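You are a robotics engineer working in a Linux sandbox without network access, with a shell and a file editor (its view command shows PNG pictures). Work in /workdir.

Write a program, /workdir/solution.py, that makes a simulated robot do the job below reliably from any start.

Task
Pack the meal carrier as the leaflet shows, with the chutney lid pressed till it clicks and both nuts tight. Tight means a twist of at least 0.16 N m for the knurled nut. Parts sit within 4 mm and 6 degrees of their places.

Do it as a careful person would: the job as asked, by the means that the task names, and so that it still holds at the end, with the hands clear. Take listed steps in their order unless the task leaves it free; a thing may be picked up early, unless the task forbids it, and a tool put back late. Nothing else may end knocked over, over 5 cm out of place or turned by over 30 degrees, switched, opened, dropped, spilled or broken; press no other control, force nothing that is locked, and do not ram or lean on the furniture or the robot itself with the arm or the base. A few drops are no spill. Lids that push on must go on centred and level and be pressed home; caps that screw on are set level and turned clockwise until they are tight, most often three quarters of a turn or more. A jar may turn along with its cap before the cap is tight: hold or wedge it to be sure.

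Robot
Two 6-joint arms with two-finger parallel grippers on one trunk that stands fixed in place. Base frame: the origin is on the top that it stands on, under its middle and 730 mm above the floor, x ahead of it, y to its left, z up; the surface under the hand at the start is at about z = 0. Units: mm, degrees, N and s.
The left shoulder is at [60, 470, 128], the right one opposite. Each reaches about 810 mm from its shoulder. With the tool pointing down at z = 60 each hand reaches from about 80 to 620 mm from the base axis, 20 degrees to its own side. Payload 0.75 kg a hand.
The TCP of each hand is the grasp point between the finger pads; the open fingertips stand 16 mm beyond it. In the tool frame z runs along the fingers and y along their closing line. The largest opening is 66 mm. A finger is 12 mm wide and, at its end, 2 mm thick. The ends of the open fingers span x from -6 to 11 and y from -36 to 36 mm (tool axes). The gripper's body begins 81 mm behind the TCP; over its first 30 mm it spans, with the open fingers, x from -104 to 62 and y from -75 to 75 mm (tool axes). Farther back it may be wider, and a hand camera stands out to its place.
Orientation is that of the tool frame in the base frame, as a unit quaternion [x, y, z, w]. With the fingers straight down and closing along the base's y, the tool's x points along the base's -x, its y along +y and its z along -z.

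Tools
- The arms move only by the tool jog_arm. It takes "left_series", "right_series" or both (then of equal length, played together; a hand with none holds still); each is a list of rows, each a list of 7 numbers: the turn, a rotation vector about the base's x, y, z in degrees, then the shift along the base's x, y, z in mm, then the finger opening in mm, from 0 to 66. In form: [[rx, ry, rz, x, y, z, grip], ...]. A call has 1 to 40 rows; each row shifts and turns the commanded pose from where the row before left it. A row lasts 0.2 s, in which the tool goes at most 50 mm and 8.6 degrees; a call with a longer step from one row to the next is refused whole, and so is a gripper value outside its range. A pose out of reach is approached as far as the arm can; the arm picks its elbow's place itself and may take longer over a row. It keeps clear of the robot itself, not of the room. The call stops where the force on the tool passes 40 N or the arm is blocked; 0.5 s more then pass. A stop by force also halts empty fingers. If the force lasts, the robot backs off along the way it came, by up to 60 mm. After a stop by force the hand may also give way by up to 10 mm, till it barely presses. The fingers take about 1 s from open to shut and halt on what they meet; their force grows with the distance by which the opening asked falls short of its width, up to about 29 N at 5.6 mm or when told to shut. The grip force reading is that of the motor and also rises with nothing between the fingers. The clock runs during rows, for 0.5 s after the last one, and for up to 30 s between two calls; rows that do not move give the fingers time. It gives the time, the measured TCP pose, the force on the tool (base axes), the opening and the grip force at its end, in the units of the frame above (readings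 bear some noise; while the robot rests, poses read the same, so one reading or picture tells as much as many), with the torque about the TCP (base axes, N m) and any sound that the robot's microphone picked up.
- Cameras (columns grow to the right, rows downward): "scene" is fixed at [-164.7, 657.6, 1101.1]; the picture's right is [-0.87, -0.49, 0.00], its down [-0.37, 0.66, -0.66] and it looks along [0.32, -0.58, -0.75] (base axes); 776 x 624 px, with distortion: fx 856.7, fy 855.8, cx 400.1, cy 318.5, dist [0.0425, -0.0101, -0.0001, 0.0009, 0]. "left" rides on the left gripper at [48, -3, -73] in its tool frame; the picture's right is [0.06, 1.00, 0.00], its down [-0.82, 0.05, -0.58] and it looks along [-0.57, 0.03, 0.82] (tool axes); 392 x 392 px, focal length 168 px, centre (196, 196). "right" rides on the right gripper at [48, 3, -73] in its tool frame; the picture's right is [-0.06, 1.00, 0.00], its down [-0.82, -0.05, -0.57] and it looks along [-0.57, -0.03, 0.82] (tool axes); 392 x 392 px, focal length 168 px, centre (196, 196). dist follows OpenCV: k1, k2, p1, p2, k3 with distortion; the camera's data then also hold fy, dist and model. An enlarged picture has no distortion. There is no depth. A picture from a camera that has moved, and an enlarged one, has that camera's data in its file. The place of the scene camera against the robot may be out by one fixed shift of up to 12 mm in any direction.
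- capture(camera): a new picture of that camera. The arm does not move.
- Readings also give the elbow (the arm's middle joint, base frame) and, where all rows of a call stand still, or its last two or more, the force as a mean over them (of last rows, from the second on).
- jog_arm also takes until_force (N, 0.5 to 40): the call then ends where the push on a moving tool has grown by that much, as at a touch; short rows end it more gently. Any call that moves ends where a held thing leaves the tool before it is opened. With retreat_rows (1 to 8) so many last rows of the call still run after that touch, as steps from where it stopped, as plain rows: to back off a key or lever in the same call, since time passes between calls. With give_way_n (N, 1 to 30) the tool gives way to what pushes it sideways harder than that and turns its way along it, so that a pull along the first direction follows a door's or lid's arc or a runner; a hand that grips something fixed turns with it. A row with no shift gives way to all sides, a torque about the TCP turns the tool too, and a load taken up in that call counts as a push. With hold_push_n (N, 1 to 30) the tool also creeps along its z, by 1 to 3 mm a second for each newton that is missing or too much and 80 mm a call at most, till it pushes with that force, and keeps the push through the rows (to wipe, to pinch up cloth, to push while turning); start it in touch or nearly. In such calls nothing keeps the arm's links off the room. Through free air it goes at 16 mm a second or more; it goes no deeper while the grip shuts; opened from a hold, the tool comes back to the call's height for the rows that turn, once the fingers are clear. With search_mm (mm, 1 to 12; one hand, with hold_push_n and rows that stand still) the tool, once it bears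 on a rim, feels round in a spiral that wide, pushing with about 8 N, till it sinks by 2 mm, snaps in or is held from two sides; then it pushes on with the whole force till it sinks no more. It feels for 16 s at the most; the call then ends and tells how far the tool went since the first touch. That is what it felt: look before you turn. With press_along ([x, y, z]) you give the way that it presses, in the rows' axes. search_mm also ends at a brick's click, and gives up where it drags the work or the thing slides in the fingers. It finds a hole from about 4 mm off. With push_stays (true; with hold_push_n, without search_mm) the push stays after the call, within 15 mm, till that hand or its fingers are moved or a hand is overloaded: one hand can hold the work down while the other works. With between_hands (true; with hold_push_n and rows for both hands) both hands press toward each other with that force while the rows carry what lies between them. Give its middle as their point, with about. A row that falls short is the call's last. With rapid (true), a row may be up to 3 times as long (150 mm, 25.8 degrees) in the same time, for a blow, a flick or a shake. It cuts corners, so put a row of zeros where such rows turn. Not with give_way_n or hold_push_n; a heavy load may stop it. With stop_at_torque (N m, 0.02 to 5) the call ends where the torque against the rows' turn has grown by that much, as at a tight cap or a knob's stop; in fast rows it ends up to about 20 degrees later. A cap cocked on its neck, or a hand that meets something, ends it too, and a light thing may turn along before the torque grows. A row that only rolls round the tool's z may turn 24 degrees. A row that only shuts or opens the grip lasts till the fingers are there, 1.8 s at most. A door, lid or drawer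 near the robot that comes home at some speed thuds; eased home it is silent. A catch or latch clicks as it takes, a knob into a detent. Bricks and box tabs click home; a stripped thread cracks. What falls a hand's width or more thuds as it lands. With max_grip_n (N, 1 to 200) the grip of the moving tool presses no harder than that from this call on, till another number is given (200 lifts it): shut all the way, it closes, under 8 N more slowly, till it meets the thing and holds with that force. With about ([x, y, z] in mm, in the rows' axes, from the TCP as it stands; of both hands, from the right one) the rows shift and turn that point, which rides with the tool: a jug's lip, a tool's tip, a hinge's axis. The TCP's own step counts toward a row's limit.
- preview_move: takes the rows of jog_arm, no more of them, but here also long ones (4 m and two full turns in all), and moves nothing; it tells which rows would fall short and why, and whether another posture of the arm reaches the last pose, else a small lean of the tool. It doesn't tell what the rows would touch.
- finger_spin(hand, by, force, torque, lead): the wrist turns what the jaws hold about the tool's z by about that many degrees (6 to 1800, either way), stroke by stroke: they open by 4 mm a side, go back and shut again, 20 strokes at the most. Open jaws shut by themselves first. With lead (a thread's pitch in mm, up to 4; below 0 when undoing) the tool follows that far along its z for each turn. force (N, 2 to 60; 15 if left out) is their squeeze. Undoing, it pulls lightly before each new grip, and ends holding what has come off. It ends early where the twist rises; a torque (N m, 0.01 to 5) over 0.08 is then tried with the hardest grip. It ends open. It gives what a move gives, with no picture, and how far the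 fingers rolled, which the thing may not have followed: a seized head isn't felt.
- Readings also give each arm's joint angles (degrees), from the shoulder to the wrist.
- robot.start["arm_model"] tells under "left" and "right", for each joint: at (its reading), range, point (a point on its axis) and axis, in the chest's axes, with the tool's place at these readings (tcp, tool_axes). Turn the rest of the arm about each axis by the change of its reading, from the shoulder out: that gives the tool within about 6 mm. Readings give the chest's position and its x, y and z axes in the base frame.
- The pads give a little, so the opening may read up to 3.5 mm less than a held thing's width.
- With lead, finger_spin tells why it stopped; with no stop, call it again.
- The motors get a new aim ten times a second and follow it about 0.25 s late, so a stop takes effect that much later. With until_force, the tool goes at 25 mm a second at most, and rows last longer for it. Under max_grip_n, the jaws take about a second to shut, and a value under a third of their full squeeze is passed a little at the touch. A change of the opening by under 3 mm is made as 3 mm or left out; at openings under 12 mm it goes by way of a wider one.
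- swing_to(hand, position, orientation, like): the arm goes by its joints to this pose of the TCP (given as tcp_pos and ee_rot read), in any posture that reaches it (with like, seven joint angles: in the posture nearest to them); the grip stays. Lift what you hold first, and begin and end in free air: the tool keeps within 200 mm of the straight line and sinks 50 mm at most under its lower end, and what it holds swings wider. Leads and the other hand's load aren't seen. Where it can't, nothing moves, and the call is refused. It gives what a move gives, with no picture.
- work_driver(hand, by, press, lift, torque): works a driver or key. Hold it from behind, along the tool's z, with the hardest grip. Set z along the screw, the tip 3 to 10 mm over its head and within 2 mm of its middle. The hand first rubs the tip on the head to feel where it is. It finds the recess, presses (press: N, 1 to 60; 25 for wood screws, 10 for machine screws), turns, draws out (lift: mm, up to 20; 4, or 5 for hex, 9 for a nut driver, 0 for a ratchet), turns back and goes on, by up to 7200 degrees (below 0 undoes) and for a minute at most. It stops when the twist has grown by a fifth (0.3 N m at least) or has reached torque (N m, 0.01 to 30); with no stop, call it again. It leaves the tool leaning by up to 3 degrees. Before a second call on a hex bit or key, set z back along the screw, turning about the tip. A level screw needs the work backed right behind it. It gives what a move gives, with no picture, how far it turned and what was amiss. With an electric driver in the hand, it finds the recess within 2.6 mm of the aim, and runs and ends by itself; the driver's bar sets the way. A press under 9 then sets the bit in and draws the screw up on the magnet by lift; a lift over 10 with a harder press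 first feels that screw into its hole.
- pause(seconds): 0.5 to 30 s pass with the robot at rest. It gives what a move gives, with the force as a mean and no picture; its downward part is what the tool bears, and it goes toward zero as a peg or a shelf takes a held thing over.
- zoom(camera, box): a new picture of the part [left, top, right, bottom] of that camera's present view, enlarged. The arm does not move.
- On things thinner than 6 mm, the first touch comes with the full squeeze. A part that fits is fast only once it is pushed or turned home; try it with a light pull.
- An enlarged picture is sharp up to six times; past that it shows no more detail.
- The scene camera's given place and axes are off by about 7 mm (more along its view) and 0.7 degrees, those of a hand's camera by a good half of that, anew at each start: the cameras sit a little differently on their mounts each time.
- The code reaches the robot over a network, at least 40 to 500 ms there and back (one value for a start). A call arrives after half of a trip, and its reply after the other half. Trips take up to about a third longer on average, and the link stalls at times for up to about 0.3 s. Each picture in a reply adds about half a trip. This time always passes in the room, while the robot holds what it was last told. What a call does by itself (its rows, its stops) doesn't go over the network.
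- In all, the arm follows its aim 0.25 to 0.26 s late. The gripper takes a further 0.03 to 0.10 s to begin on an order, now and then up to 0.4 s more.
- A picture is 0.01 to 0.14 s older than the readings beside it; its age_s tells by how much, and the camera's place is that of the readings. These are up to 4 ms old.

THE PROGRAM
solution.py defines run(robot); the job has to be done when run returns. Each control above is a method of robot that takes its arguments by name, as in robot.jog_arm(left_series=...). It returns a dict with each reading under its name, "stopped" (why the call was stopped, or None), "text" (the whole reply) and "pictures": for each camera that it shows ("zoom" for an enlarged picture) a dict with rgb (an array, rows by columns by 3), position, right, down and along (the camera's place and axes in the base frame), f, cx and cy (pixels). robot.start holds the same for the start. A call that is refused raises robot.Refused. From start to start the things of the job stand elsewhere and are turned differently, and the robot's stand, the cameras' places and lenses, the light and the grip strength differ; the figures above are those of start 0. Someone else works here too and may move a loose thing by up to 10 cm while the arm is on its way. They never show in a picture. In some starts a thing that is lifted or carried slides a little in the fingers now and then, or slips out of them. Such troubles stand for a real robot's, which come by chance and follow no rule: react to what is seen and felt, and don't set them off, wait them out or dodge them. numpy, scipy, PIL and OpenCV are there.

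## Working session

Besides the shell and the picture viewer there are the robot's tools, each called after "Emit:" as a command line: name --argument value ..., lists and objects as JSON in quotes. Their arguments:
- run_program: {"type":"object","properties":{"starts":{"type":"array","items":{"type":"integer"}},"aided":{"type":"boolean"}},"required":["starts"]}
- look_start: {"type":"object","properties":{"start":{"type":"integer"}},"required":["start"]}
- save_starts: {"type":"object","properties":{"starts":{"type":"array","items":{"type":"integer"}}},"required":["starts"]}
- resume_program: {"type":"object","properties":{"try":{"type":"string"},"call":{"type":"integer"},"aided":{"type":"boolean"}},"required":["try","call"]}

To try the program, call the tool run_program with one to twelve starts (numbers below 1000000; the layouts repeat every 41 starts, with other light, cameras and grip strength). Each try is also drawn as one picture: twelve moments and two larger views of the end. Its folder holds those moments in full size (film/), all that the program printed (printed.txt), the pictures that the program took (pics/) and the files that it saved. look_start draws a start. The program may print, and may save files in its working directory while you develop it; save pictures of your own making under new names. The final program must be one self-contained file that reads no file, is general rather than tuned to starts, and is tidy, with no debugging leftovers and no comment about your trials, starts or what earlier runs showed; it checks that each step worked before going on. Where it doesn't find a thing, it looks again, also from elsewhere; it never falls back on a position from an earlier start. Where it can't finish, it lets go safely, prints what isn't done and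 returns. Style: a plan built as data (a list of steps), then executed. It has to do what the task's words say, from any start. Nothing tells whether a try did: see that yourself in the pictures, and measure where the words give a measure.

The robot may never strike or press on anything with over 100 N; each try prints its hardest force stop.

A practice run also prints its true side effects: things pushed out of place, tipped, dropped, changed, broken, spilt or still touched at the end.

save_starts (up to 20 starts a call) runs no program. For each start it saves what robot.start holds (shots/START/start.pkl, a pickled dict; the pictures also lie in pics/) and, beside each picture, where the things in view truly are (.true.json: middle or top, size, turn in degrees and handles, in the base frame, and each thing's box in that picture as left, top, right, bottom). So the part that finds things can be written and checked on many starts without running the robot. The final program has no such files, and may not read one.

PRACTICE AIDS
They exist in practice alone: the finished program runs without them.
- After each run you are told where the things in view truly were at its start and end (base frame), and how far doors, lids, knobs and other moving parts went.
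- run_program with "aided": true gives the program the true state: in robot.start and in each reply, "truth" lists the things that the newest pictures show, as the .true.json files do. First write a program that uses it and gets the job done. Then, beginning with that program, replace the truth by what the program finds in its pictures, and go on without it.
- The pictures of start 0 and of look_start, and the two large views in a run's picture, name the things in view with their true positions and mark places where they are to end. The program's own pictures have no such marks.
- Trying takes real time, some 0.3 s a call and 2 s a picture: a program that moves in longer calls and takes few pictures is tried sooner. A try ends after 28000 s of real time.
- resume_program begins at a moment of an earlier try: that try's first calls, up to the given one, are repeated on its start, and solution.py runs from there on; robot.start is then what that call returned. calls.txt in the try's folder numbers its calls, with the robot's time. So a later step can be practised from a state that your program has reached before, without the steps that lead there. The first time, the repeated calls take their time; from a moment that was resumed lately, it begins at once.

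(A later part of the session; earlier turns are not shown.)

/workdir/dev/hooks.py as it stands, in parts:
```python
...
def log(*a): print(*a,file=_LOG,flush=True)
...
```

View /workdir/runs/014_start9/film.png

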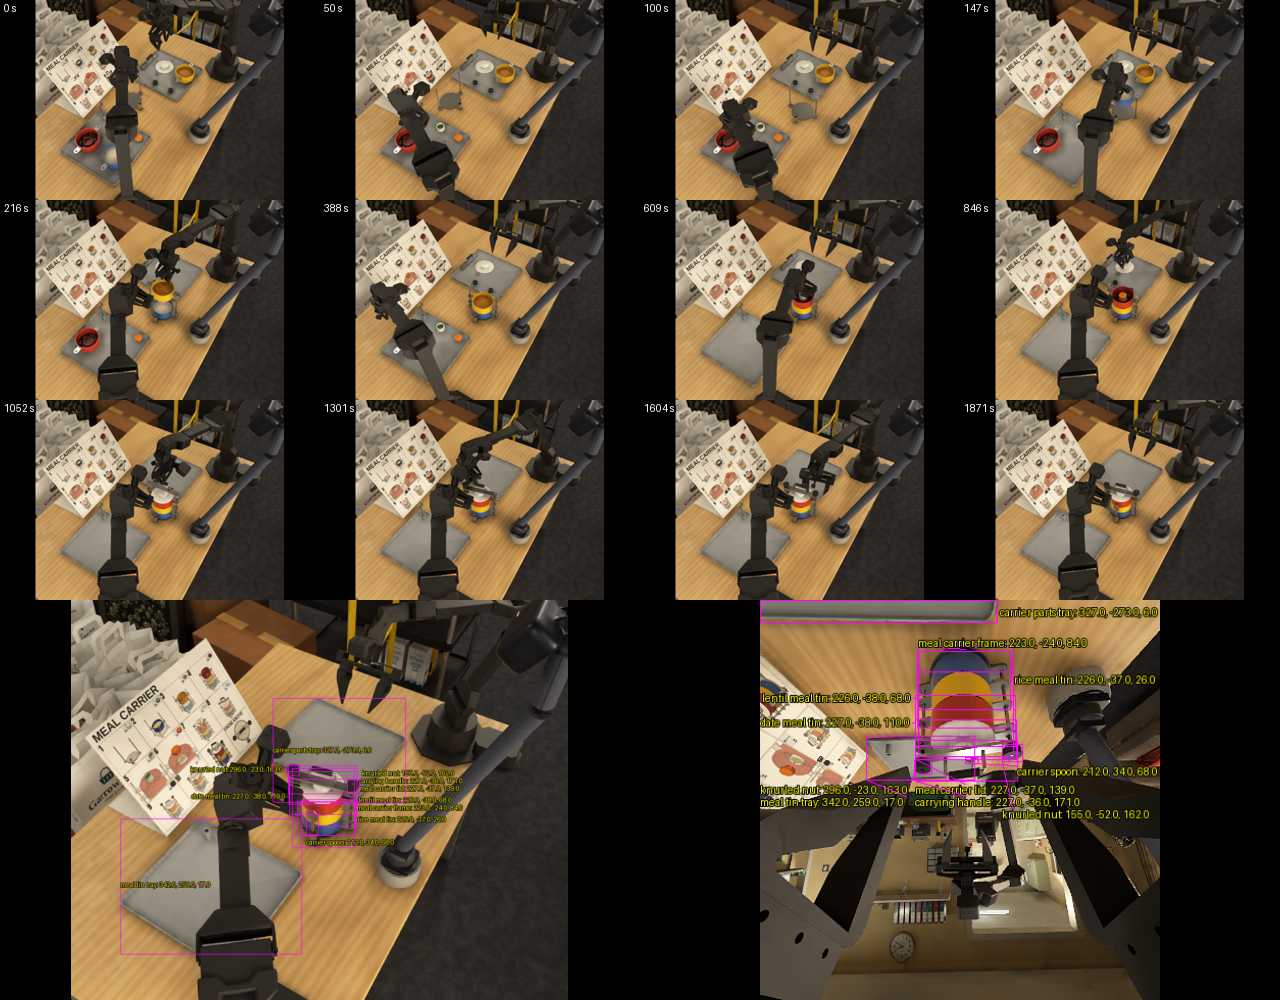

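```bash
cd /workdir && cat > dev/lg.sh <<'E'
#!/bin/bash
# lg.sh RUN FROMSTEP TOSTEP [width] : compact log
awk -v a="$2" -v b="$3" '/^=== STEP/{s=$3} s>=a && s<=b' runs/$1*/log.txt | grep -v "zoom\|capture\|^      l rot" | sed -E 's/ +/ /g; s/\[ /[/g; s/ \]/]/g; s/(frame|ricetin|lentiltin|datetin|chutneypo|chutneyli|carrierli)=/\1=/g; s/ricetin/ri/g; s/lentiltin/le/g; s/datetin/da/g; s/carrierli/lid/g; s/chutneypo/pot/g; s/chutneyli/cap/g; s/frame=/fr=/g; s/handle=/ha=/g; s/=0\././g; s/ jog//; s/\.0([],])/\1/g' | cut -c1-${4:-230}
E
chmod +x dev/lg.sh; dev/lg.sh 014_start9 11 12 420 | awk '/watch/{f=1} f' | grep -v "locate\|^ #[0-9]* t=[0-9]* r 3 " | head -80
```

```text
watch first nut [-71.6 -4.7 172.7] tilt [-1.6 -1.2] yaw -179.4 | l:fr.85/424 l:ri.90/207 l:le.90/234 l:da.86/174 l:lid.86/292 l:ha.93/363 l:firstnut=1.00/20 r:da.50/50 r:lid.98/209 r:ha.92/184 r:firstnut.96/113
 truth [-71.9 -5.3 173.] tilt 2 yaw 117.0
 #413 t=1115 r 4 [286.2, -33.1, 209.7] F [-2.3, -4.9, -2.4] w 27.0 17.2 
 #414 t=1117 r 5 [285.7, -34, 196.5] F [-3.7, -5.5, -2.5] w 27.0 17.5 
watch first nut [-72.1 -0.1 174.3] tilt [-0.4 -0.6] yaw -179.9 | l:fr.84/435 l:ri.88/204 l:le.90/236 l:da.85/175 l:lid.84/287 l:ha.92/361 l:firstnut.94/18 r:da.85/49 r:lid.89/177 r:ha.91/209 r:firstnut.98/113
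 truth [-72.8 -0.3 174.] tilt 1 yaw 117.0
 #417 t=1121 r 4 [285.8, -34.3, 192.5] F [1.3, 1.8, 1.3] w 27.0 17.7 
 #418 t=1123 r 4 [285.7, -35.7, 181.7] F [-1.5, -3.3, -2.5] w 27.0 16.7 
watch first nut [-72.2 0.5 158.6] tilt [-0.3 0.3] yaw -179.6 | l:fr.85/418 l:ri.90/207 l:le.90/234 l:da.86/175 l:lid.86/294 l:ha.95/358 l:firstnut.96/24 r:fr.38/4 r:da.50/48 r:lid.98/168 r:ha.95/195 r:firstnut.96/104
 truth [-72.8 -0.3 159.] tilt 0 yaw 117.0
watch first nut [-72. 0.5 158.7] tilt [-0.2 -0.2] yaw 179.9 | l:fr.86/415 l:ri.90/207 l:le.92/237 l:da.89/175 l:lid.84/293 l:ha.94/356 l:firstnut=1.00/23 r:fr.56/4 r:da.78/47 r:lid.87/168 r:ha.96/195 r:firstnut.94/101
 truth [-72.8 -0.3 159.] tilt 0 yaw 116.0
 #424 t=1164 fin r 0 {'hand': 'right', 'by': 360, 'force': 20, 'torque': 0.22, 'lead': 1.0} [285.3, -36.4, 177.9] F [0.6, 1.1, -0.8] w 63.5 0.0 ['fingers rolled: 360.0', 'strokes: 4'] [0.1, -0.08, 0.04]
watch first nut [-72. 0.3 157.8] tilt [-0. 0.4] yaw 179.8 | l:fr.83/414 l:ri.87/206 l:le.92/236 l:da.87/177 l:lid.81/296 l:ha.94/357 l:firstnut.94/78 r:fr.56/93 r:ri.70/17 r:le.84/27 r:da.93/71 r:lid.94/233 r:ha.94/337 r:firstnut.91/156
 truth [-72. -0.6 158.] tilt 0 yaw 118.0
 #427 t=1232 fin r 0 {'hand': 'right', 'by': 900, 'force': 20, 'torque': 0.22, 'lead': 1.0} [286.4, -38.6, 176.7] F [-2, -4.6, -1.1] w 40.9 0.1 ['fingers rolled: 548.0', 'strokes: 8'] [0.11, 0.01, 0.04]
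watch first nut [-72.2 0.7 156.] tilt [0.4 0.2] yaw 179.9 | l:fr.84/416 l:ri.89/208 l:le.91/232 l:da.89/176 l:lid.84/302 l:ha.95/345 l:firstnut.98/76 r:fr.82/186 r:ri.83/105 r:le.91/127 r:da.81/94 r:lid.82/266 r:ha.88/262 r:firstnut.96/156
 truth [-72.2 -0.9 156.] tilt 0 yaw -62.999999999999986
 #430 t=1301 fin r 0 {'hand': 'right', 'by': 900, 'force': 20, 'torque': 0.22, 'lead': 1.0} [296.3, -52.2, 159.4] F [-0.2, 0.2, 0.7] w 0.0 11.8 STOP the grip shut on nothing ['fingers rolled: 322.0', 'strokes: 6', 'stopped: the grip shut on nothing'] [0, 0.04, 0.02]
watch first nut [-74.1 1.3 138.4] tilt [0.9 1.4] yaw 179.9 | l:fr.85/419 l:ri.87/212 l:le.89/230 l:da.88/173 l:lid.80/286 l:ha.42/331 l:firstnut.28/49 r:fr.57/215 r:ri.18/108 r:le.22/131 r:da.26/89 r:lid.22/261 r:ha.31/284 r:firstnut.27/99
 truth [-71.9 -0.9 155.] tilt 0 yaw -21.0
TROUBLE Trouble('the first nut is not where it was expected')
RECOVER
 #433 t=1368 r 9 [294.9, -51.7, 196.9] F [-0.6, -1, 0.4] w 0.0 12.3 
 #434 t=1370 r 6 [296.6, -48.3, 215] F [1.8, 3.8, 0.8] w 0.0 12.0 
 #435 t=1380 r 40 [268.6, -98, 246.6] F [-2.6, -3.7, -2.1] w 65.7 0.1 
 #436 t=1389 r 40 [218.4, -198.3, 284.3] F [-0.9, -0.9, -0.8] w 65.7 0.0 
watch first nut [-71.9 0.4 155.2] tilt [-0.1 0.1] yaw -179.5 | l:fr.87/416 l:ri.87/212 l:le.88/230 l:da.87/173 l:lid.81/293 l:ha.47/361 l:firstnut.89/81 r:fr.90/388 r:ri.77/253 r:le.85/268 r:da.82/279 r:lid.86/295 r:ha.42/441 r:firstnut.93/72
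 truth [-71.9 -0.9 155.] tilt 0 yaw -21.0
=== STEP 12 screw on second nut from call 438 cpu 459
 #439 t=1397 r 16 [338, -171.3, 140.7] F [0, 0.5, -1.6] w 65.7 0.0 
 #441 t=1401 r 9 [340.9, -176.9, 54.4] F [0.7, -0.2, -3] w 49.9 0.0 
 #445 t=1407 r 7 [341.4, -175.8, 25.8] F [-1.4, -1, -1.5] w 49.9 0.0 
 #447 t=1410 r 2 {'max_grip_n': 20} [341.9, -175.4, 26.2] F [1.2, 0.8, -0.8] w 27.0 19.4 [-0.07, 0.09, 0]
 #448 t=1413 r 8 [343.9, -172.6, 63.1] F [3.2, 2.7, -0.5] w 27.0 19.6 
 #449 t=1420 r 28 [159, -45.2, 205.6] F [0.8, 2.6, 0.1] w 27.0 19.1 
watch second nut [70.3 -3.1 184.4] tilt [0.3 -1.8] yaw -179.9 | l:fr.87/396 l:ri.88/202 l:le.85/222 l:da.89/173 l:lid.79/286 l:ha.45/340 l:firstnut.95/78 l:secondnut.93/22 r:fr.89/205 r:ri.88/129 r:le.88/123 r:da.81/66 r:lid.58/184 r:ha.39/331 r:firstnut.98/71 r:secondnut.92/130
 truth [69.8 -3.6 184.] tilt 2 yaw -2.0
watch second nut [73.7 1.5 170.8] tilt [-0.5 -0.3] yaw -179.9 | l:fr.85/411 l:ri.83/213 l:le.83/233 l:da.87/177 l:lid.82/290 l:ha.47/367 l:firstnut.95/81 l:secondnut.74/28 r:fr.83/174 r:ri.89/126 r:le.88/91 r:da.81/40 r:lid.82/151 r:ha.79/337 r:firstnut.92/67 r:secondnut.93/126
 truth [72.6 1. 171.] tilt 1 yaw -2.0
watch second nut [72.1 0.5 174.6] tilt [0.4 -0.] yaw 180.0 | l:fr.85/412 l:ri.89/207 l:le.85/232 l:da.90/177 l:lid.85/290 l:ha.45/364 l:firstnut.94/78 l:secondnut.79/23 r:fr.86/184 r:ri.84/126 r:le.88/110 r:da.85/54 r:lid.80/154 r:ha.77/338 r:firstnut.97/69 r:secondnut.92/127
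 truth [71.5 0.2 175.] tilt 1 yaw -2.0
 #471 t=1454 r 4 [157.3, -48.8, 188.2] F [0.3, 0.4, -1.2] w 27.0 19.1 
watch second nut [72.4 0.1 164.3] tilt [-0.4 -0.2] yaw 180.0 | l:fr.85/398 l:ri.83/213 l:le.82/233 l:da.87/178 l:lid.84/290 l:ha.47/365 l:firstnut.94/81 l:secondnut.90/28 r:fr.84/174 r:ri.84/124 r:le.87/92 r:da.86/38 r:lid.83/152 r:ha.66/339 r:firstnut.96/58 r:secondnut.94/120
 truth [71.5 0.2 165.] tilt 1 yaw -2.0
 #475 t=1460 r 5 [157.8, -49.7, 179.6] F [1, 0, 5.1] w 27.0 19.2 
watch second nut [72.6 0.1 158.4] tilt [-0.1 0.8] yaw 180.0 | l:fr.86/397 l:ri.85/213 l:le.87/233 l:da.85/178 l:lid.86/290 l:ha.79/359 l:firstnut.93/81 l:secondnut.98/25 r:fr.82/175 r:ri.82/117 r:le.86/85 r:da.79/35 r:lid.77/151 r:ha.81/328 r:firstnut.92/54 r:secondnut.95/116
 truth [71.5 0.2 159.] tilt 0 yaw -2.0
 #478 t=1524 fin r 0 {'hand': 'right', 'by': 360, 'force': 20, 'torque': 0.22, 'lead': 1.0} [152.8, -43.5, 186.8] F [0.7, -2.3, -0.3] w 66.0 0.2 ['fingers rolled: 261.0', 'strokes: 3'] [0, -0.01, -0.01]
watch second nut [72.2 0.1 157.9] tilt [0.5 0.4] yaw -179.7 | l:fr.85/399 l:ri.85/215 l:le.91/230 l:da.90/176 l:lid.83/291 l:ha.93/352 l:firstnut.96/81 l:secondnut.95/76 r:fr.79/191 r:ri.80/109 r:le.89/133 r:da.87/150 r:lid.90/302 r:ha.92/118 r:secondnut.97/153
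 truth [72.7 0.4 158.] tilt 0 yaw 102.0
 #481 t=1603 fin r 0 {'hand': 'right', 'by': 900, 'force': 20, 'torque': 0.22, 'lead': 1.0} [150.8, -48.4, 185.4] F [-0.1, 0.5, -0.6] w 65.7 0.0 ['fingers rolled: 550.0', 'strokes: 4'] [0.05, -0.01, -0.02]
watch second nut [72.3 0.2 156.3] tilt [0.3 0.] yaw -179.7 | l:fr.83/391 l:ri.85/206 l:le.90/228 l:da.88/174 l:lid.85/290 l:ha.90/348 l:firstnut.96/78 l:secondnut.98/76 r:fr.85/192 r:ri.83/106 r:le.87/135 r:da.89/139 r:lid.92/292 r:ha.51/226 r:secondnut.91/155
 truth [72.7 0.4 157.] tilt 0 yaw -90.0
 #484 t=1642 fin r 0 {'hand': 'right', 'by': 900, 'force': 20, 'torque': 0.22, 'lead': 1.0} [151.3, -47.6, 185.4] F [-1.5, -4.6, -2.4] w 65.4 0.0 STOP the force on the tool changed by as much as was asked; the commanded pose is now the measured one ['stopped: the force on the tool changed by as much as was asked; the commanded pose is now the measured one', 'fingers rolled: 180.0', 'strokes: 2'] [0.13, -0.06, -0.01]
watch second nut [72.5 0.9 155.8] tilt [-0.5 -0.6] yaw -179.6 | l:fr.86/390 l:ri.86/207 l:le.86/227 l:da.87/175 l:lid.85/288 l:ha.95/347 l:firstnut.95/78 l:secondnut.99/73 r:fr.88/95 r:ri.78/78 r:le.86/103 r:da.79/175 r:lid.74/238 r:ha.93/308 r:secondnut.93/147
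 truth [72.1 0.3 156.] tilt 0 yaw 88.0
 #487 t=1739 fin r 0 {'hand': 'right', 'by': 900, 'force': 20, 'torque': 0.22, 'lead': 1.0} [147.7, -51.6, 171.4] F [1.1, 0.8, 0.9] w 66.0 0.0 ['fingers rolled: 722.0', 'strokes: 7'] [-0.09, 0.05, -0.03]
watch second nut [72.3 0.2 153.7] tilt [-0.2 0.1] yaw 179.9 | l:fr.87/392 l:ri.87/205 l:le.88/225 l:da.81/221 l:lid.85/285 l:ha.94/325 l:firstnut.96/81 l:secondnut.96/73 r:fr.79/215 r:ri.81/117 r:le.87/147 r:da.82/132 r:lid.89/255 r:ha.97/225 r:secondnut.88/172
 truth [72.3 -0.3 154.] tilt 0 yaw 70.0
 #490 t=1769 fin r 0 {'hand': 'right', 'by': 900, 'force': 20, 'torque': 0.22, 'lead': 1.0} [149.9, -50.8, 183.8] F [-0.2, -4.4, -2.3] w 66.0 0.1 STOP the force on the tool changed by as much as was asked; the commanded pose is now the measured one ['stopped: the force on the tool changed by as much as was asked; the commanded pose is now the measured one', 'fingers rolled: 0.0', 'strokes: 0'] [0.12, 0.01, -0.03]
watch second nut [72.4 1.1 153.8] tilt [-0.5 -0.4] yaw 179.9 | l:fr.84/397 l:ri.88/213 l:le.84/227 l:da.85/181 l:lid.84/286 l:ha.95/351 l:firstnut.95/81 l:secondnut.97/73 r:fr.88/98 r:ri.76/80 r:le.86/108 r:da.75/170 r:lid.74/255 r:ha.91/221 r:firstnut.78/6 r:secondnut.90/146
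 truth [72.3 -0.3 154.] tilt 0 yaw 68.0
 #493 t=1776 fin r 0 {'hand': 'right', 'by': 900, 'force': 20, 'torque': 0.22, 'lead': 1.0} [151.9, -50.5, 185.7] F [-0.6, -1.7, 0.2] w 0.0 2.4 STOP the jaws are shut, and hold nothing ['fingers rolled: 0.0', 'strokes: 0', 'stopped: the jaws are shut, and hold nothing'] [0.02, -0.04, 0.02]
watch second nut [72.4 1. 153.8] tilt [-0.1 -0.2] yaw 179.9 | l:fr.84/394 l:ri.85/211 l:le.83/227 l:da.88/220 l:lid.85/288 l:ha.95/352 l:firstnut.96/81 l:secondnut.95/56 r:fr.91/87 r:ri.84/77 r:le.83/102 r:da.79/161 r:lid.72/210 r:ha.90/320 r:firstnut.87/31 r:secondnut.81/90
 truth [72.3 -0.3 154.] tilt 0 yaw 68.0
 #496 t=1781 r 6 [152.6, -50.1, 211.6] F [-0.9, -2.8, -0.7] w 0.0 2.2 
 #497 t=1784 r 13 [228.6, -197.4, 273.8] F [-1, -0.8, -0.7] w 66.0 0.1 
watch second nut [72.3 0.8 153.7] tilt [-0.4 0.3] yaw 179.9 | l:fr.84/397 l:ri.87/212 l:le.87/227 l:da.89/220 l:lid.82/288 l:ha.94/352 l:firstnut.89/81 l:secondnut.96/73 r:fr.91/354 r:ri.79/251 r:le.84/260 r:da.77/265 r:lid.88/289 r:ha.84/392 r:firstnut.94/84 r:secondnut.98/93
 truth [72.3 -0.3 154.] tilt 0 yaw 68.0
```

```bash
cd /workdir && tail -4 runs/014_start5/calls.txt; dev/lg.sh 014_start5 5 5 260 | head -24;  echo; dev/lg.sh 014_start9 9 9 330 | grep -v "locate\|^ #[0-9]* t=[0-9]* r 3 " | sed -E 's/l:fr.*l:lid/l:lid/' | head -48
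```

```text
171 381.6 s jog_arm
172 384.0 s jog_arm
173 391.0 s jog_arm
174 391.2 s zoom
=== STEP 5 put on date tin from call 137 cpu 31
 #138 t=243 l 18 [449.5, 239.8, 141.9] F [-2.4, 1.4, -1.5] w 65.9 0.1 
locate date tin True l:da.86/586 rot [0. 0. 0.1] mm [0.2 0.1 0.5] at [396.4 230.6 4.5] tilt [0. 0.] yaw -91.6
 #140 t=275 l 7 [447.1, 240.1, 76.3] F [1.1, -0.7, -0.2] w 21.7 0.0 
 #141 t=306 l 3 [449.9, 239.8, 83.3] F [2.8, -1.3, 1.9] w 21.7 0.1 
locate date tin True l:da.80/490 rot [0. 0. -0.] mm [-0.1 0.5 0.1] at [396.4 231.1 4.6] tilt [0. 0.] yaw -91.6
 #143 t=340 l 8 [446, 239.6, 45.1] F [1.4, -1.6, -1.2] w 21.7 0.0 
 #144 t=341 l 3 [451, 238.5, 48.7] F [2, -2, -0.5] w 21.7 0.0 
 #145 t=343 l 3 [449.1, 240.8, 46.8] F [1.4, -2.2, -0.2] w 21.7 0.1 
locate date tin True l:da.74/355 rot [0. 0. -0.8] mm [0.6 -0.2 0.4] at [396.9 230.9 5.] tilt [0. 0.] yaw -92.4
 #147 t=344 l 3 [447.8, 238.7, 47.1] F [0.3, -0.8, -1] w 21.7 0.0 
 #148 t=346 l 3 [448.5, 239.8, 47.2] F [0.3, -0.5, -0.8] w 21.7 0.1 
 #149 t=347 l 3 [448.9, 239.5, 47.6] F [0.7, 0.3, -1.2] w 21.7 0.1 
 #150 t=349 l 2 {'max_grip_n': 200} [448.7, 239.4, 47.6] F [2.7, -1.6, 0.1] w 3.0 33.3 [0.06, 0.06, 0.02]
 #151 t=350 l 8 [449.9, 238.8, 83.1] F [0.8, -0.3, -1.8] w 0.0 25.6 STOP stopped in row 6 (left hand): the held thing left the tool; the commanded pose is now the measured one ['stopped in row 6 (left hand): the held thing left the tool; the commanded pose is 
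TROUBLE Trouble('the left arm was stopped (stopped in row 6 (left hand): the held thing left the tool; the commanded pose is now the measured one)')
RECOVER
 #152 t=352 l 2 {'max_grip_n': 200} [449.8, 239, 83.4] F [-2.2, 1.7, -0.5] w 12.0 0.0 [-0.03, -0.07, -0.03]
 #153 t=354 l 9 [451.9, 237.7, 122.7] F [0.4, 0, -1.2] w 12.0 0.1 
 #154 t=358 l 7 [455.3, 235.1, 223.7] F [3.7, -2.3, 1.7] w 65.9 0.0 
detect date tin 0.91 [396.3 230.6 4.] tilt [0. 0.] yaw -90.6
=== STEP 5 put on date tin from call 155 cpu 72
 #156 t=360 l 6 [448.6, 241.8, 141.2] F [-2.2, 1.6, -1.8] w 65.9 0.0 
locate date tin True l:da.87/576 rot [0. 0. 0.1] mm [0.8 -0.4 0.7] at [397.1 230.2 4.7] tilt [0. 0.] yaw -90.5

=== STEP 9 put on carrier lid from call 285 cpu 245
 #286 t=800 r 35 [363.4, -309.6, 141.2] F [3.1, 2, -1] w 66.0 0.1 
 #288 t=805 r 9 [361.1, -311.5, 55.8] F [1.3, 1, -1.9] w 66.0 0.0 
 #293 t=814 r 8 [365.3, -312, 25.6] F [2.1, 0.5, -0.2] w 66.0 0.0 
 #295 t=846 r 2 {'max_grip_n': 200} [364.3, -311.5, 26.2] F [-0.2, -0.6, 1.1] w 42.8 32.8 [0.03, -0.09, 0.01]
 #296 t=863 r 8 [363.7, -311.4, 60] F [0.9, -0.1, -1.5] w 42.8 32.9 
 #297 t=900 r 32 [215.5, -30.1, 203.1] F [-1.8, -4.1, -3.2] w 42.8 33.2 
watch carrier lid [-2. -4.7 181.5] tilt [-1.6 -1.5] yaw -179.9 | l:lid.86/372 r:fr.86/30 r:da.82/37 r:lid.91/438
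 truth [-2.8 -4.5 179.] tilt 2 yaw -180.0
watch carrier lid [0.8 0.3 172.8] tilt [0. 0.2] yaw 179.9 | l:lid.85/369 r:fr.83/16 r:da.82/27 r:lid.90/441
 truth [0.3 1.4 172.] tilt 1 yaw -180.0
 #309 t=920 r 4 [211.6, -38, 189.9] F [-1.5, -3.9, -3.2] w 42.8 33.0 
 #310 t=922 r 6 [212.3, -35.5, 176.2] F [-0.8, -1, -2.9] w 42.8 33.4 
watch carrier lid [0.6 0.2 154.6] tilt [0.2 0.3] yaw -179.9 | l:lid.89/356 r:fr.79/45 r:da.89/63 r:lid.90/407
 truth [0.2 0.4 154.] tilt 1 yaw -180.0
 #313 t=926 r 4 [213, -33.5, 170.9] F [-1.6, -1, 2.7] w 42.8 32.7 
 #314 t=928 r 5 [213, -33.6, 169.6] F [-2.3, -2.3, 8.4] w 42.8 33.2 
watch carrier lid [-0.4 -1.5 148.6] tilt [2.4 -0.5] yaw -179.9 | l:lid.89/364 r:fr.79/43 r:le.66/7 r:da.61/95 r:lid.90/401
 truth [-0.8 -1.6 145.] tilt 2 yaw -180.0
TROUBLE Trouble('the carrier lid caught on something')
RECOVER
=== STEP 9 put on carrier lid from call 316 cpu 363
 #317 t=933 r 8 [213.7, -33.7, 200.3] F [1.1, 1.4, 1] w 42.8 33.0 
 #318 t=935 r 4 [215.3, -36.5, 199.8] F [-0.2, -0.2, -0.8] w 42.8 32.9 
watch carrier lid [-1.9 1.2 178.5] tilt [-0.3 -0.3] yaw 179.8 | l:lid.85/364 r:fr.81/12 r:da.79/19 r:lid.90/458
 truth [-2.7 2.4 178.] tilt 0 yaw -180.0
 #322 t=941 r 4 [213.1, -34.9, 192.6] F [0.2, 1, 0.4] w 42.8 32.8 
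watch carrier lid [0.8 -0.2 170.2] tilt [-0.1 -0.3] yaw -179.8 | l:lid.86/372 r:fr.80/23 r:da.81/44 r:lid.91/457
 truth [0.2 0.4 170.] tilt 0 yaw -180.0
 #334 t=961 r 6 [212.9, -34.8, 176] F [-0.4, -2.3, -0.6] w 42.8 33.5 
watch carrier lid [0.3 -0.4 154.5] tilt [0.1 0.] yaw -180.0 | l:lid.89/361 r:fr.70/48 r:da.79/81 r:lid.89/425
 truth [0.2 -0.6 154.] tilt 1 yaw -180.0
 #337 t=966 r 4 [213.6, -36, 164.8] F [-1.1, -3.2, -1] w 42.8 33.0 
 #338 t=968 r 4 [213.2, -33.8, 157] F [0.9, 2.2, 1] w 42.8 33.5 
watch carrier lid [0.3 -0.6 134.8] tilt [-0.1 -0.2] yaw 179.9 | l:lid.87/367 r:fr.69/18 r:le.60/15 r:da.82/85 r:lid.87/312
 truth [0.2 -0.6 135.] tilt 1 yaw -180.0
 #342 t=973 r 4 [212.7, -35.1, 155.5] F [0.1, 1.1, 1.2] w 42.8 33.0 
 #343 t=975 r 5 [212.9, -34.2, 152.1] F [-0.1, -0.3, 6.5] w 42.8 32.9 
watch carrier lid [0.8 -0.2 130.4] tilt [0.1 -0.7] yaw -179.5 | l:lid.85/333 r:fr.80/22 r:le.74/16 r:da.78/89 r:lid.87/316
 truth [0.2 -0.6 131.] tilt 0 yaw -179.0
 #346 t=979 r 2 {'max_grip_n': 200} [211.3, -33.6, 152.4] F [-1, -1.3, 5.2] w 51.8 0.0 [-0.14, -0.11, -0.01]
 #347 t=982 r 6 [211.7, -33.1, 176.8] F [-0.8, -1.3, 1] w 51.8 0.1 
 #348 t=986 r 14 [216.2, -192, 275] F [-0.3, -0.5, 1.7] w 65.7 0.0 
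watch carrier lid [-1. -1.1 130.6] tilt [-0. 0.3] yaw -180.0 | l:lid.88/405 r:fr.90/469 r:ri.75/279 r:le.82/302 r:da.80/313 r:lid.89/426
 truth [-1.8 -0.6 131.] tilt 0 yaw -180.0
```

Emit:
run_program --starts '[0,2,3,6,14]' --aided true

```text
start 0: the program ran to its end; ended at 1229 s after 769 calls; force stops 0; side effects: none; picture: runs/015_start0/film.png
truly, at the start (base frame, mm): meal carrier frame middle [342.0, -67.0, 84.0], turned -83.0 degrees; rice meal tin middle [240.0, 235.0, 25.0], turned -90.0 degrees; lentil meal tin middle [238.0, -357.0, 25.0], turned -90.0 degrees; date meal tin middle [390.0, 236.0, 25.0], turned -90.0 degrees; chutney pot middle [311.0, 100.0, 17.0], turned -90.0 degrees; meal carrier lid middle [372.0, -356.0, 12.0], turned -90.0 degrees; carrying handle middle [466.0, -341.0, 28.0], turned -90.0 degrees; carrier spoon middle [416.0, 96.0, 67.0], turned -90.0 degrees; chutney lid middle [211.0, 100.0, 12.0], turned -90.0 degrees; knurled nut middle [241.0, -222.0, 12.0], turned -90.0 degrees; knurled nut middle [341.0, -222.0, 12.0], turned -90.0 degrees; meal tin tray middle [315.0, 200.0, 17.0], turned -90.0 degrees; carrier parts tray middle [332.0, -322.0, 6.0], turned -90.0 degrees; meal carrier leaflet middle [632.0, -39.0, 133.0], turned -90.0 degrees
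truly, at the end (base frame, mm): meal carrier frame middle [217.0, -26.0, 84.0], turned 173.0 degrees; rice meal tin middle [214.0, -39.0, 26.0], turned -7.0 degrees; lentil meal tin middle [214.0, -39.0, 68.0], turned 173.0 degrees; date meal tin middle [216.0, -40.0, 110.0], turned -7.0 degrees; meal carrier lid middle [214.0, -41.0, 139.0], turned -7.0 degrees; carrying handle middle [216.0, -39.0, 171.0], turned 173.0 degrees; carrier spoon middle [224.0, 33.0, 68.0], turned 174.0 degrees; knurled nut middle [286.0, -49.0, 160.0], turned -147.0 degrees; knurled nut middle [144.0, -30.0, 160.0], turned -129.0 degrees; meal tin tray middle [315.0, 200.0, 17.0], turned -90.0 degrees; carrier parts tray middle [332.0, -322.0, 6.0], turned -90.0 degrees
put on rice tin: the rice tin caught on something
put on spoon: the spoon could not be lined up
put on spoon: the spoon could not be lined up
The meal carrier is packed.
calls 769 pics 242 cpu 115

start 2: the program ran to its end; ended at 541 s after 366 calls; force stops 0; side effects: mc date is still touched; picture: runs/015_start2/film.png
truly, at the start (base frame, mm): meal carrier frame middle [339.0, -50.0, 84.0], turned -98.0 degrees; rice meal tin middle [248.0, 254.0, 25.0], turned -91.0 degrees; lentil meal tin middle [246.0, -359.0, 25.0], turned -92.0 degrees; date meal tin middle [398.0, 253.0, 25.0], turned -91.0 degrees; chutney pot middle [317.0, 118.0, 17.0], turned -91.0 degrees; meal carrier lid middle [380.0, -365.0, 12.0], turned -92.0 degrees; carrying handle middle [475.0, -353.0, 28.0], turned -92.0 degrees; carrier spoon middle [422.0, 112.0, 67.0], turned -91.0 degrees; chutney lid middle [217.0, 119.0, 12.0], turned -91.0 degrees; knurled nut middle [255.0, -225.0, 12.0], turned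 -92.0 degrees; knurled nut middle [355.0, -228.0, 12.0], turned -92.0 degrees; meal tin tray middle [323.0, 218.0, 17.0], turned -91.0 degrees; carrier parts tray middle [342.0, -328.0, 6.0], turned -92.0 degrees; meal carrier leaflet middle [623.0, -23.0, 133.0], turned -89.0 degrees
truly, at the end (base frame, mm): meal carrier frame middle [227.0, -25.0, 84.0], turned -180.0 degrees; rice meal tin middle [226.0, -38.0, 26.0], turned 0.0 degrees; lentil meal tin middle [226.0, -38.0, 68.0], turned 180.0 degrees; date meal tin middle [228.0, -38.0, 164.0], turned -180.0 degrees; chutney pot middle [317.0, 118.0, 17.0], turned -91.0 degrees; meal carrier lid middle [380.0, -365.0, 12.0], turned -92.0 degrees; carrying handle middle [475.0, -353.0, 28.0], turned -92.0 degrees; carrier spoon middle [422.0, 112.0, 67.0], turned -91.0 degrees; chutney lid middle [217.0, 119.0, 12.0], turned -91.0 degrees; knurled nut middle [255.0, -225.0, 12.0], turned -92.0 degrees; knurled nut middle [355.0, -228.0, 12.0], turned -92.0 degrees; meal tin tray middle [323.0, 218.0, 17.0], turned -91.0 degrees; carrier parts tray middle [342.0, -328.0, 6.0], turned -92.0 degrees; meal carrier leaflet middle [623.0, -23.0, 133.0], turned -89.0 degrees
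put on date tin: the left arm was stopped (stopped in row 6 (left hand): the held thing left the tool; the commanded pose is now the measured one)
put on date tin: the date tin could not be lined up
put on date tin: the date tin could not be lined up
put on date tin: the date tin could not be lined up
put on date tin: the date tin could not be lined up
put on date tin: the date tin could not be lined up
Not done: put on date tin; put on chutney pot; put on chutney lid; press chutney lid; put on carrier lid; put on handle; screw on first nut; screw on second nut; put on spoon
calls 366 pics 127 cpu 54

start 3: the program ran to its end; ended at 1182 s after 784 calls; force stops 0; side effects: none; picture: runs/015_start3/film.png
truly, at the start (base frame, mm): meal carrier frame middle [353.0, -90.0, 84.0], turned -86.0 degrees; rice meal tin middle [265.0, 255.0, 25.0], turned -90.0 degrees; lentil meal tin middle [240.0, -371.0, 25.0], turned -92.0 degrees; date meal tin middle [415.0, 255.0, 25.0], turned -90.0 degrees; chutney pot middle [335.0, 120.0, 17.0], turned -90.0 degrees; meal carrier lid middle [374.0, -375.0, 12.0], turned -92.0 degrees; carrying handle middle [469.0, -364.0, 28.0], turned -92.0 degrees; carrier spoon middle [440.0, 115.0, 67.0], turned -90.0 degrees; chutney lid middle [235.0, 120.0, 12.0], turned -90.0 degrees; knurled nut middle [249.0, -236.0, 12.0], turned -92.0 degrees; knurled nut middle [349.0, -239.0, 12.0], turned -92.0 degrees; meal tin tray middle [340.0, 220.0, 17.0], turned -90.0 degrees; carrier parts tray middle [335.0, -339.0, 6.0], turned -92.0 degrees; meal carrier leaflet middle [611.0, -88.0, 133.0], turned -90.0 degrees
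truly, at the end (base frame, mm): meal carrier frame middle [239.0, -34.0, 84.0], turned 174.0 degrees; rice meal tin middle [238.0, -47.0, 26.0], turned -5.0 degrees; lentil meal tin middle [239.0, -47.0, 68.0], turned 174.0 degrees; date meal tin middle [239.0, -48.0, 110.0], turned -6.0 degrees; meal carrier lid middle [238.0, -46.0, 139.0], turned -6.0 degrees; carrying handle middle [239.0, -47.0, 171.0], turned 174.0 degrees; carrier spoon middle [245.0, 25.0, 68.0], turned 174.0 degrees; knurled nut middle [310.0, -54.0, 160.0], turned -157.0 degrees; knurled nut middle [166.0, -40.0, 160.0], turned -125.0 degrees; meal tin tray middle [340.0, 220.0, 17.0], turned -90.0 degrees; carrier parts tray middle [335.0, -339.0, 6.0], turned -92.0 degrees; meal carrier leaflet middle [611.0, -88.0, 133.0], turned -90.0 degrees
put on chutney pot: the chutney pot could not be lined up
The meal carrier is packed.
calls 784 pics 231 cpu 103

start 6: the program ran to its end; ended at 1471 s after 883 calls; force stops 0; side effects: none; picture: runs/015_start6/film.png
truly, at the start (base frame, mm): meal carrier frame middle [360.0, -66.0, 84.0], turned -91.0 degrees; rice meal tin middle [243.0, 245.0, 25.0], turned -84.0 degrees; lentil meal tin middle [244.0, -370.0, 25.0], turned -88.0 degrees; date meal tin middle [392.0, 261.0, 25.0], turned -84.0 degrees; chutney pot middle [327.0, 118.0, 17.0], turned -84.0 degrees; meal carrier lid middle [378.0, -366.0, 12.0], turned -88.0 degrees; carrying handle middle [471.0, -349.0, 28.0], turned -88.0 degrees; carrier spoon middle [432.0, 124.0, 67.0], turned -84.0 degrees; chutney lid middle [227.0, 107.0, 12.0], turned -84.0 degrees; knurled nut middle [244.0, -235.0, 12.0], turned -88.0 degrees; knurled nut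 middle [344.0, -232.0, 12.0], turned -88.0 degrees; carrier parts tray middle [337.0, -332.0, 6.0], turned -88.0 degrees; meal tin tray middle [321.0, 218.0, 17.0], turned -84.0 degrees; meal carrier leaflet middle [631.0, -45.0, 133.0], turned -89.0 degrees
truly, at the end (base frame, mm): meal carrier frame middle [207.0, -28.0, 84.0], turned -175.0 degrees; rice meal tin middle [208.0, -40.0, 26.0], turned 4.0 degrees; lentil meal tin middle [208.0, -41.0, 68.0], turned -175.0 degrees; date meal tin middle [208.0, -41.0, 110.0], turned 5.0 degrees; meal carrier lid middle [209.0, -41.0, 139.0], turned 5.0 degrees; carrying handle middle [208.0, -42.0, 171.0], turned -176.0 degrees; carrier spoon middle [202.0, 30.0, 68.0], turned -176.0 degrees; knurled nut middle [280.0, -35.0, 160.0], turned -134.0 degrees; knurled nut middle [136.0, -47.0, 160.0], turned -112.0 degrees; meal tin tray middle [321.0, 218.0, 17.0], turned -84.0 degrees; carrier parts tray middle [337.0, -332.0, 6.0], turned -88.0 degrees
put on spoon: the spoon could not be lined up
put on spoon: the spoon could not be lined up
put on spoon: the spoon could not be lined up
The meal carrier is packed.
calls 883 pics 263 cpu 119

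start 14: the program ran to its end; ended at 1390 s after 779 calls; force stops 0; side effects: none; picture: runs/015_start14/film.png
truly, at the start (base frame, mm): meal carrier frame middle [350.0, -2.0, 84.0], turned -84.0 degrees; rice meal tin middle [257.0, 289.0, 25.0], turned -88.0 degrees; lentil meal tin middle [246.0, -304.0, 25.0], turned -92.0 degrees; date meal tin middle [407.0, 295.0, 25.0], turned -88.0 degrees; chutney pot middle [332.0, 157.0, 17.0], turned -88.0 degrees; meal carrier lid middle [380.0, -309.0, 12.0], turned -92.0 degrees; carrying handle middle [474.0, -298.0, 28.0], turned -92.0 degrees; carrier spoon middle [437.0, 156.0, 67.0], turned -88.0 degrees; chutney lid middle [232.0, 153.0, 12.0], turned -88.0 degrees; knurled nut middle [255.0, -169.0, 12.0], turned -92.0 degrees; knurled nut middle [355.0, -173.0, 12.0], turned -92.0 degrees; meal tin tray middle [333.0, 257.0, 17.0], turned -88.0 degrees; meal carrier leaflet middle [622.0, -17.0, 133.0], turned -89.0 degrees; carrier parts tray middle [341.0, -272.0, 6.0], turned -92.0 degrees
truly, at the end (base frame, mm): meal carrier frame middle [218.0, -41.0, 84.0], turned -173.0 degrees; rice meal tin middle [220.0, -54.0, 26.0], turned 7.0 degrees; lentil meal tin middle [221.0, -54.0, 68.0], turned -172.0 degrees; date meal tin middle [220.0, -55.0, 110.0], turned 7.0 degrees; meal carrier lid middle [220.0, -55.0, 139.0], turned 8.0 degrees; carrying handle middle [220.0, -54.0, 171.0], turned -172.0 degrees; carrier spoon middle [212.0, 17.0, 68.0], turned -174.0 degrees; knurled nut middle [291.0, -45.0, 160.0], turned -105.0 degrees; knurled nut middle [148.0, -64.0, 160.0], turned -143.0 degrees; carrier parts tray middle [341.0, -272.0, 6.0], turned -92.0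 degrees; meal tin tray middle [333.0, 257.0, 17.0], turned -88.0 degrees
The meal carrier is packed.
calls 779 pics 233 cpu 110
```

```bash
cd /workdir; grep STEP runs/015_start14/log.txt | tail -4; for s in 3 14; do echo start $s; awk '/^=== STEP/{s=$3} s>=11 && s<=12' runs/015_start$s/log.txt | grep "^group\|^free\|^tq\|STOP\|heard\|STEP" | sed -E "s/ +/ /g; s/STOP.*measured one'\]/STOP/; s/\{.*\}//" | cut -c1-130; done | awk '/^tq/{printf "%s:%s ", $4, $7; next} {print}' | tr -d ']'
```

```text
=== STEP 10 put on handle from call 411 cpu 59 wall 1183 rss 263
=== STEP 11 screw on first nut from call 446 cpu 65 wall 1285 rss 263
=== STEP 12 screw on second nut from call 571 cpu 82 wall 1723 rss 263
=== STEP 13 put on spoon from call 729 cpu 98 wall 2328 rss 263
start 3
=== STEP 11 screw on first nut from call 459 cpu 65 wall 1172 rss 263
group 0 left 6.213158253162675 6
group 1 left 4.332127289198297 6
group 2 left 2.118081381207645 2
group 3 left 1.3162296416987829 0
 #556 t=840 jog r 21  [314.2, -45.3, 170.9 F [-1.0, -1.6, -0.1 w 26.5 9.7 STOP [0.13, -0.07, -0.11
free [0.15, 0.0, 0.03
-59.4:0.11 -57.9:0.16 -56.9:0.17 -55.5:0.16 -53.7:0.18 -52.6:0.21 -50.9:0.27 -49.5:0.2 -48.3:0.27 -47.1:0.26 -45.4:0.3 -44.2:0.28 -42.5:0.28 -41.5:0.28 -39.7:0.29 -38.2:0.32 -37.3:0.42 === STEP 12 screw on second nut from call 591 cpu 79 wall 1589 rss 263
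group 0 left 6.3996217585842885 6
group 1 left 4.606043451697616 6
group 2 left 2.4973254763825707 2
group 3 left 1.78666941910339 1
group 4 left 1.4352332134237429 0
 #679 t=1047 jog r 21  [168.2, -38.3, 172.4 F [0.1, 1.3, -0.4 w 26.8 10.5 STOP [-0.05, -0.05, -0.16
free [-0.1, 0.06, -0.02
-59.7:0.17 -58.6:0.23 -57.1:0.19 -55.8:0.2 -54.5:0.24 -52.9:0.26 -51.7:0.27 -50.1:0.28 -48.6:0.3 -47.6:0.32 -45.7:0.3 -44.2:0.31 -40.8:0.4 -37.6:0.48 -33.4:0.42 -28.8:0.35 -23.9:0.19 -20.2:0.19 -16.6:0.32 -13.4:0.32 -7.8:0.07 -3.1:-0.05 0.1:0.06 3.8:0.1 7.6:0.14  #718 t=1090 jog r 3 [148.2, -33.3, 168.5 F [0.6, -0.4, -0.5 w 0.0 25.7 STOP 
11.8:0.01 15.7:0.02 19.5:0.01 23.4:0.02 27.2:0.0 31.2:0.0 34.9:0.0 39.3:0.03 42.8:0.04 47.1:0.06 51.1:0.01 55.1:0.0 start 14
=== STEP 11 screw on first nut from call 446 cpu 65 wall 1285 rss 263
group 0 left 6.441601575457497 6
group 1 left 4.812416686362809 6
group 2 left 2.399417657426312 2
group 3 left 1.627678002205272 0
 #546 t=977 jog r 21  [299.6, -46.2, 175.3 F [-1.4, -3.4, -1.3 w 26.7 10.0 STOP [0.1, 0.02, -0.03
free [0.14, 0.0, 0.0
-59.9:0.15 -58.4:0.17 -56.8:0.19 -55.6:0.21 -54.3:0.17 -52.9:0.26 -51.3:0.23 -49.9:0.25 -48.9:0.27 === STEP 12 screw on second nut from call 571 cpu 82 wall 1723 rss 263
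group 0 left 6.536356162488346 6
group 1 left 4.617096795775154 6
group 2 left 2.5814453992394135 3
group 3 left 1.6410308966455034 0
 #668 t=1217 jog r 21  [153.0, -55.2, 174.8 F [-0.4, 0.2, 0.2 w 26.7 11.1 STOP [0.14, -0.05, -0.11
free [-0.13, 0.03, 0.01
-59.4:0.1 -57.9:0.12 -56.5:0.13 -55.3:0.16 -53.9:0.19 -52.3:0.2 -51.0:0.2 -49.5:0.24 -48.1:0.2 -46.8:0.26 -45.3:0.25 -43.5:0.21 -39.3:0.16 -34.8:0.12 -31.3:0.23 -27.7:0.25 -24.2:0.31 -20.2:0.31 -16.4:0.39 -12.4:0.38 -8.4:0.34 -4.2:0.28 0.6:0.14 4.1:0.19 7.8:0.24 11.8:0.27 16.6:0.03 21.0:0.04 24.2:0.08 28.0:0.18 32.3:0.08  #714 t=1280 jog r 3 [134.9, -52.9, 175.7 F [-0.2, 0.4, -0.5 w 0.0 18.9 STOP 
36.5:-0.01 40.1:0.04 43.8:0.03 48.0:0.04 51.8:0.05 55.7:0.02 
```

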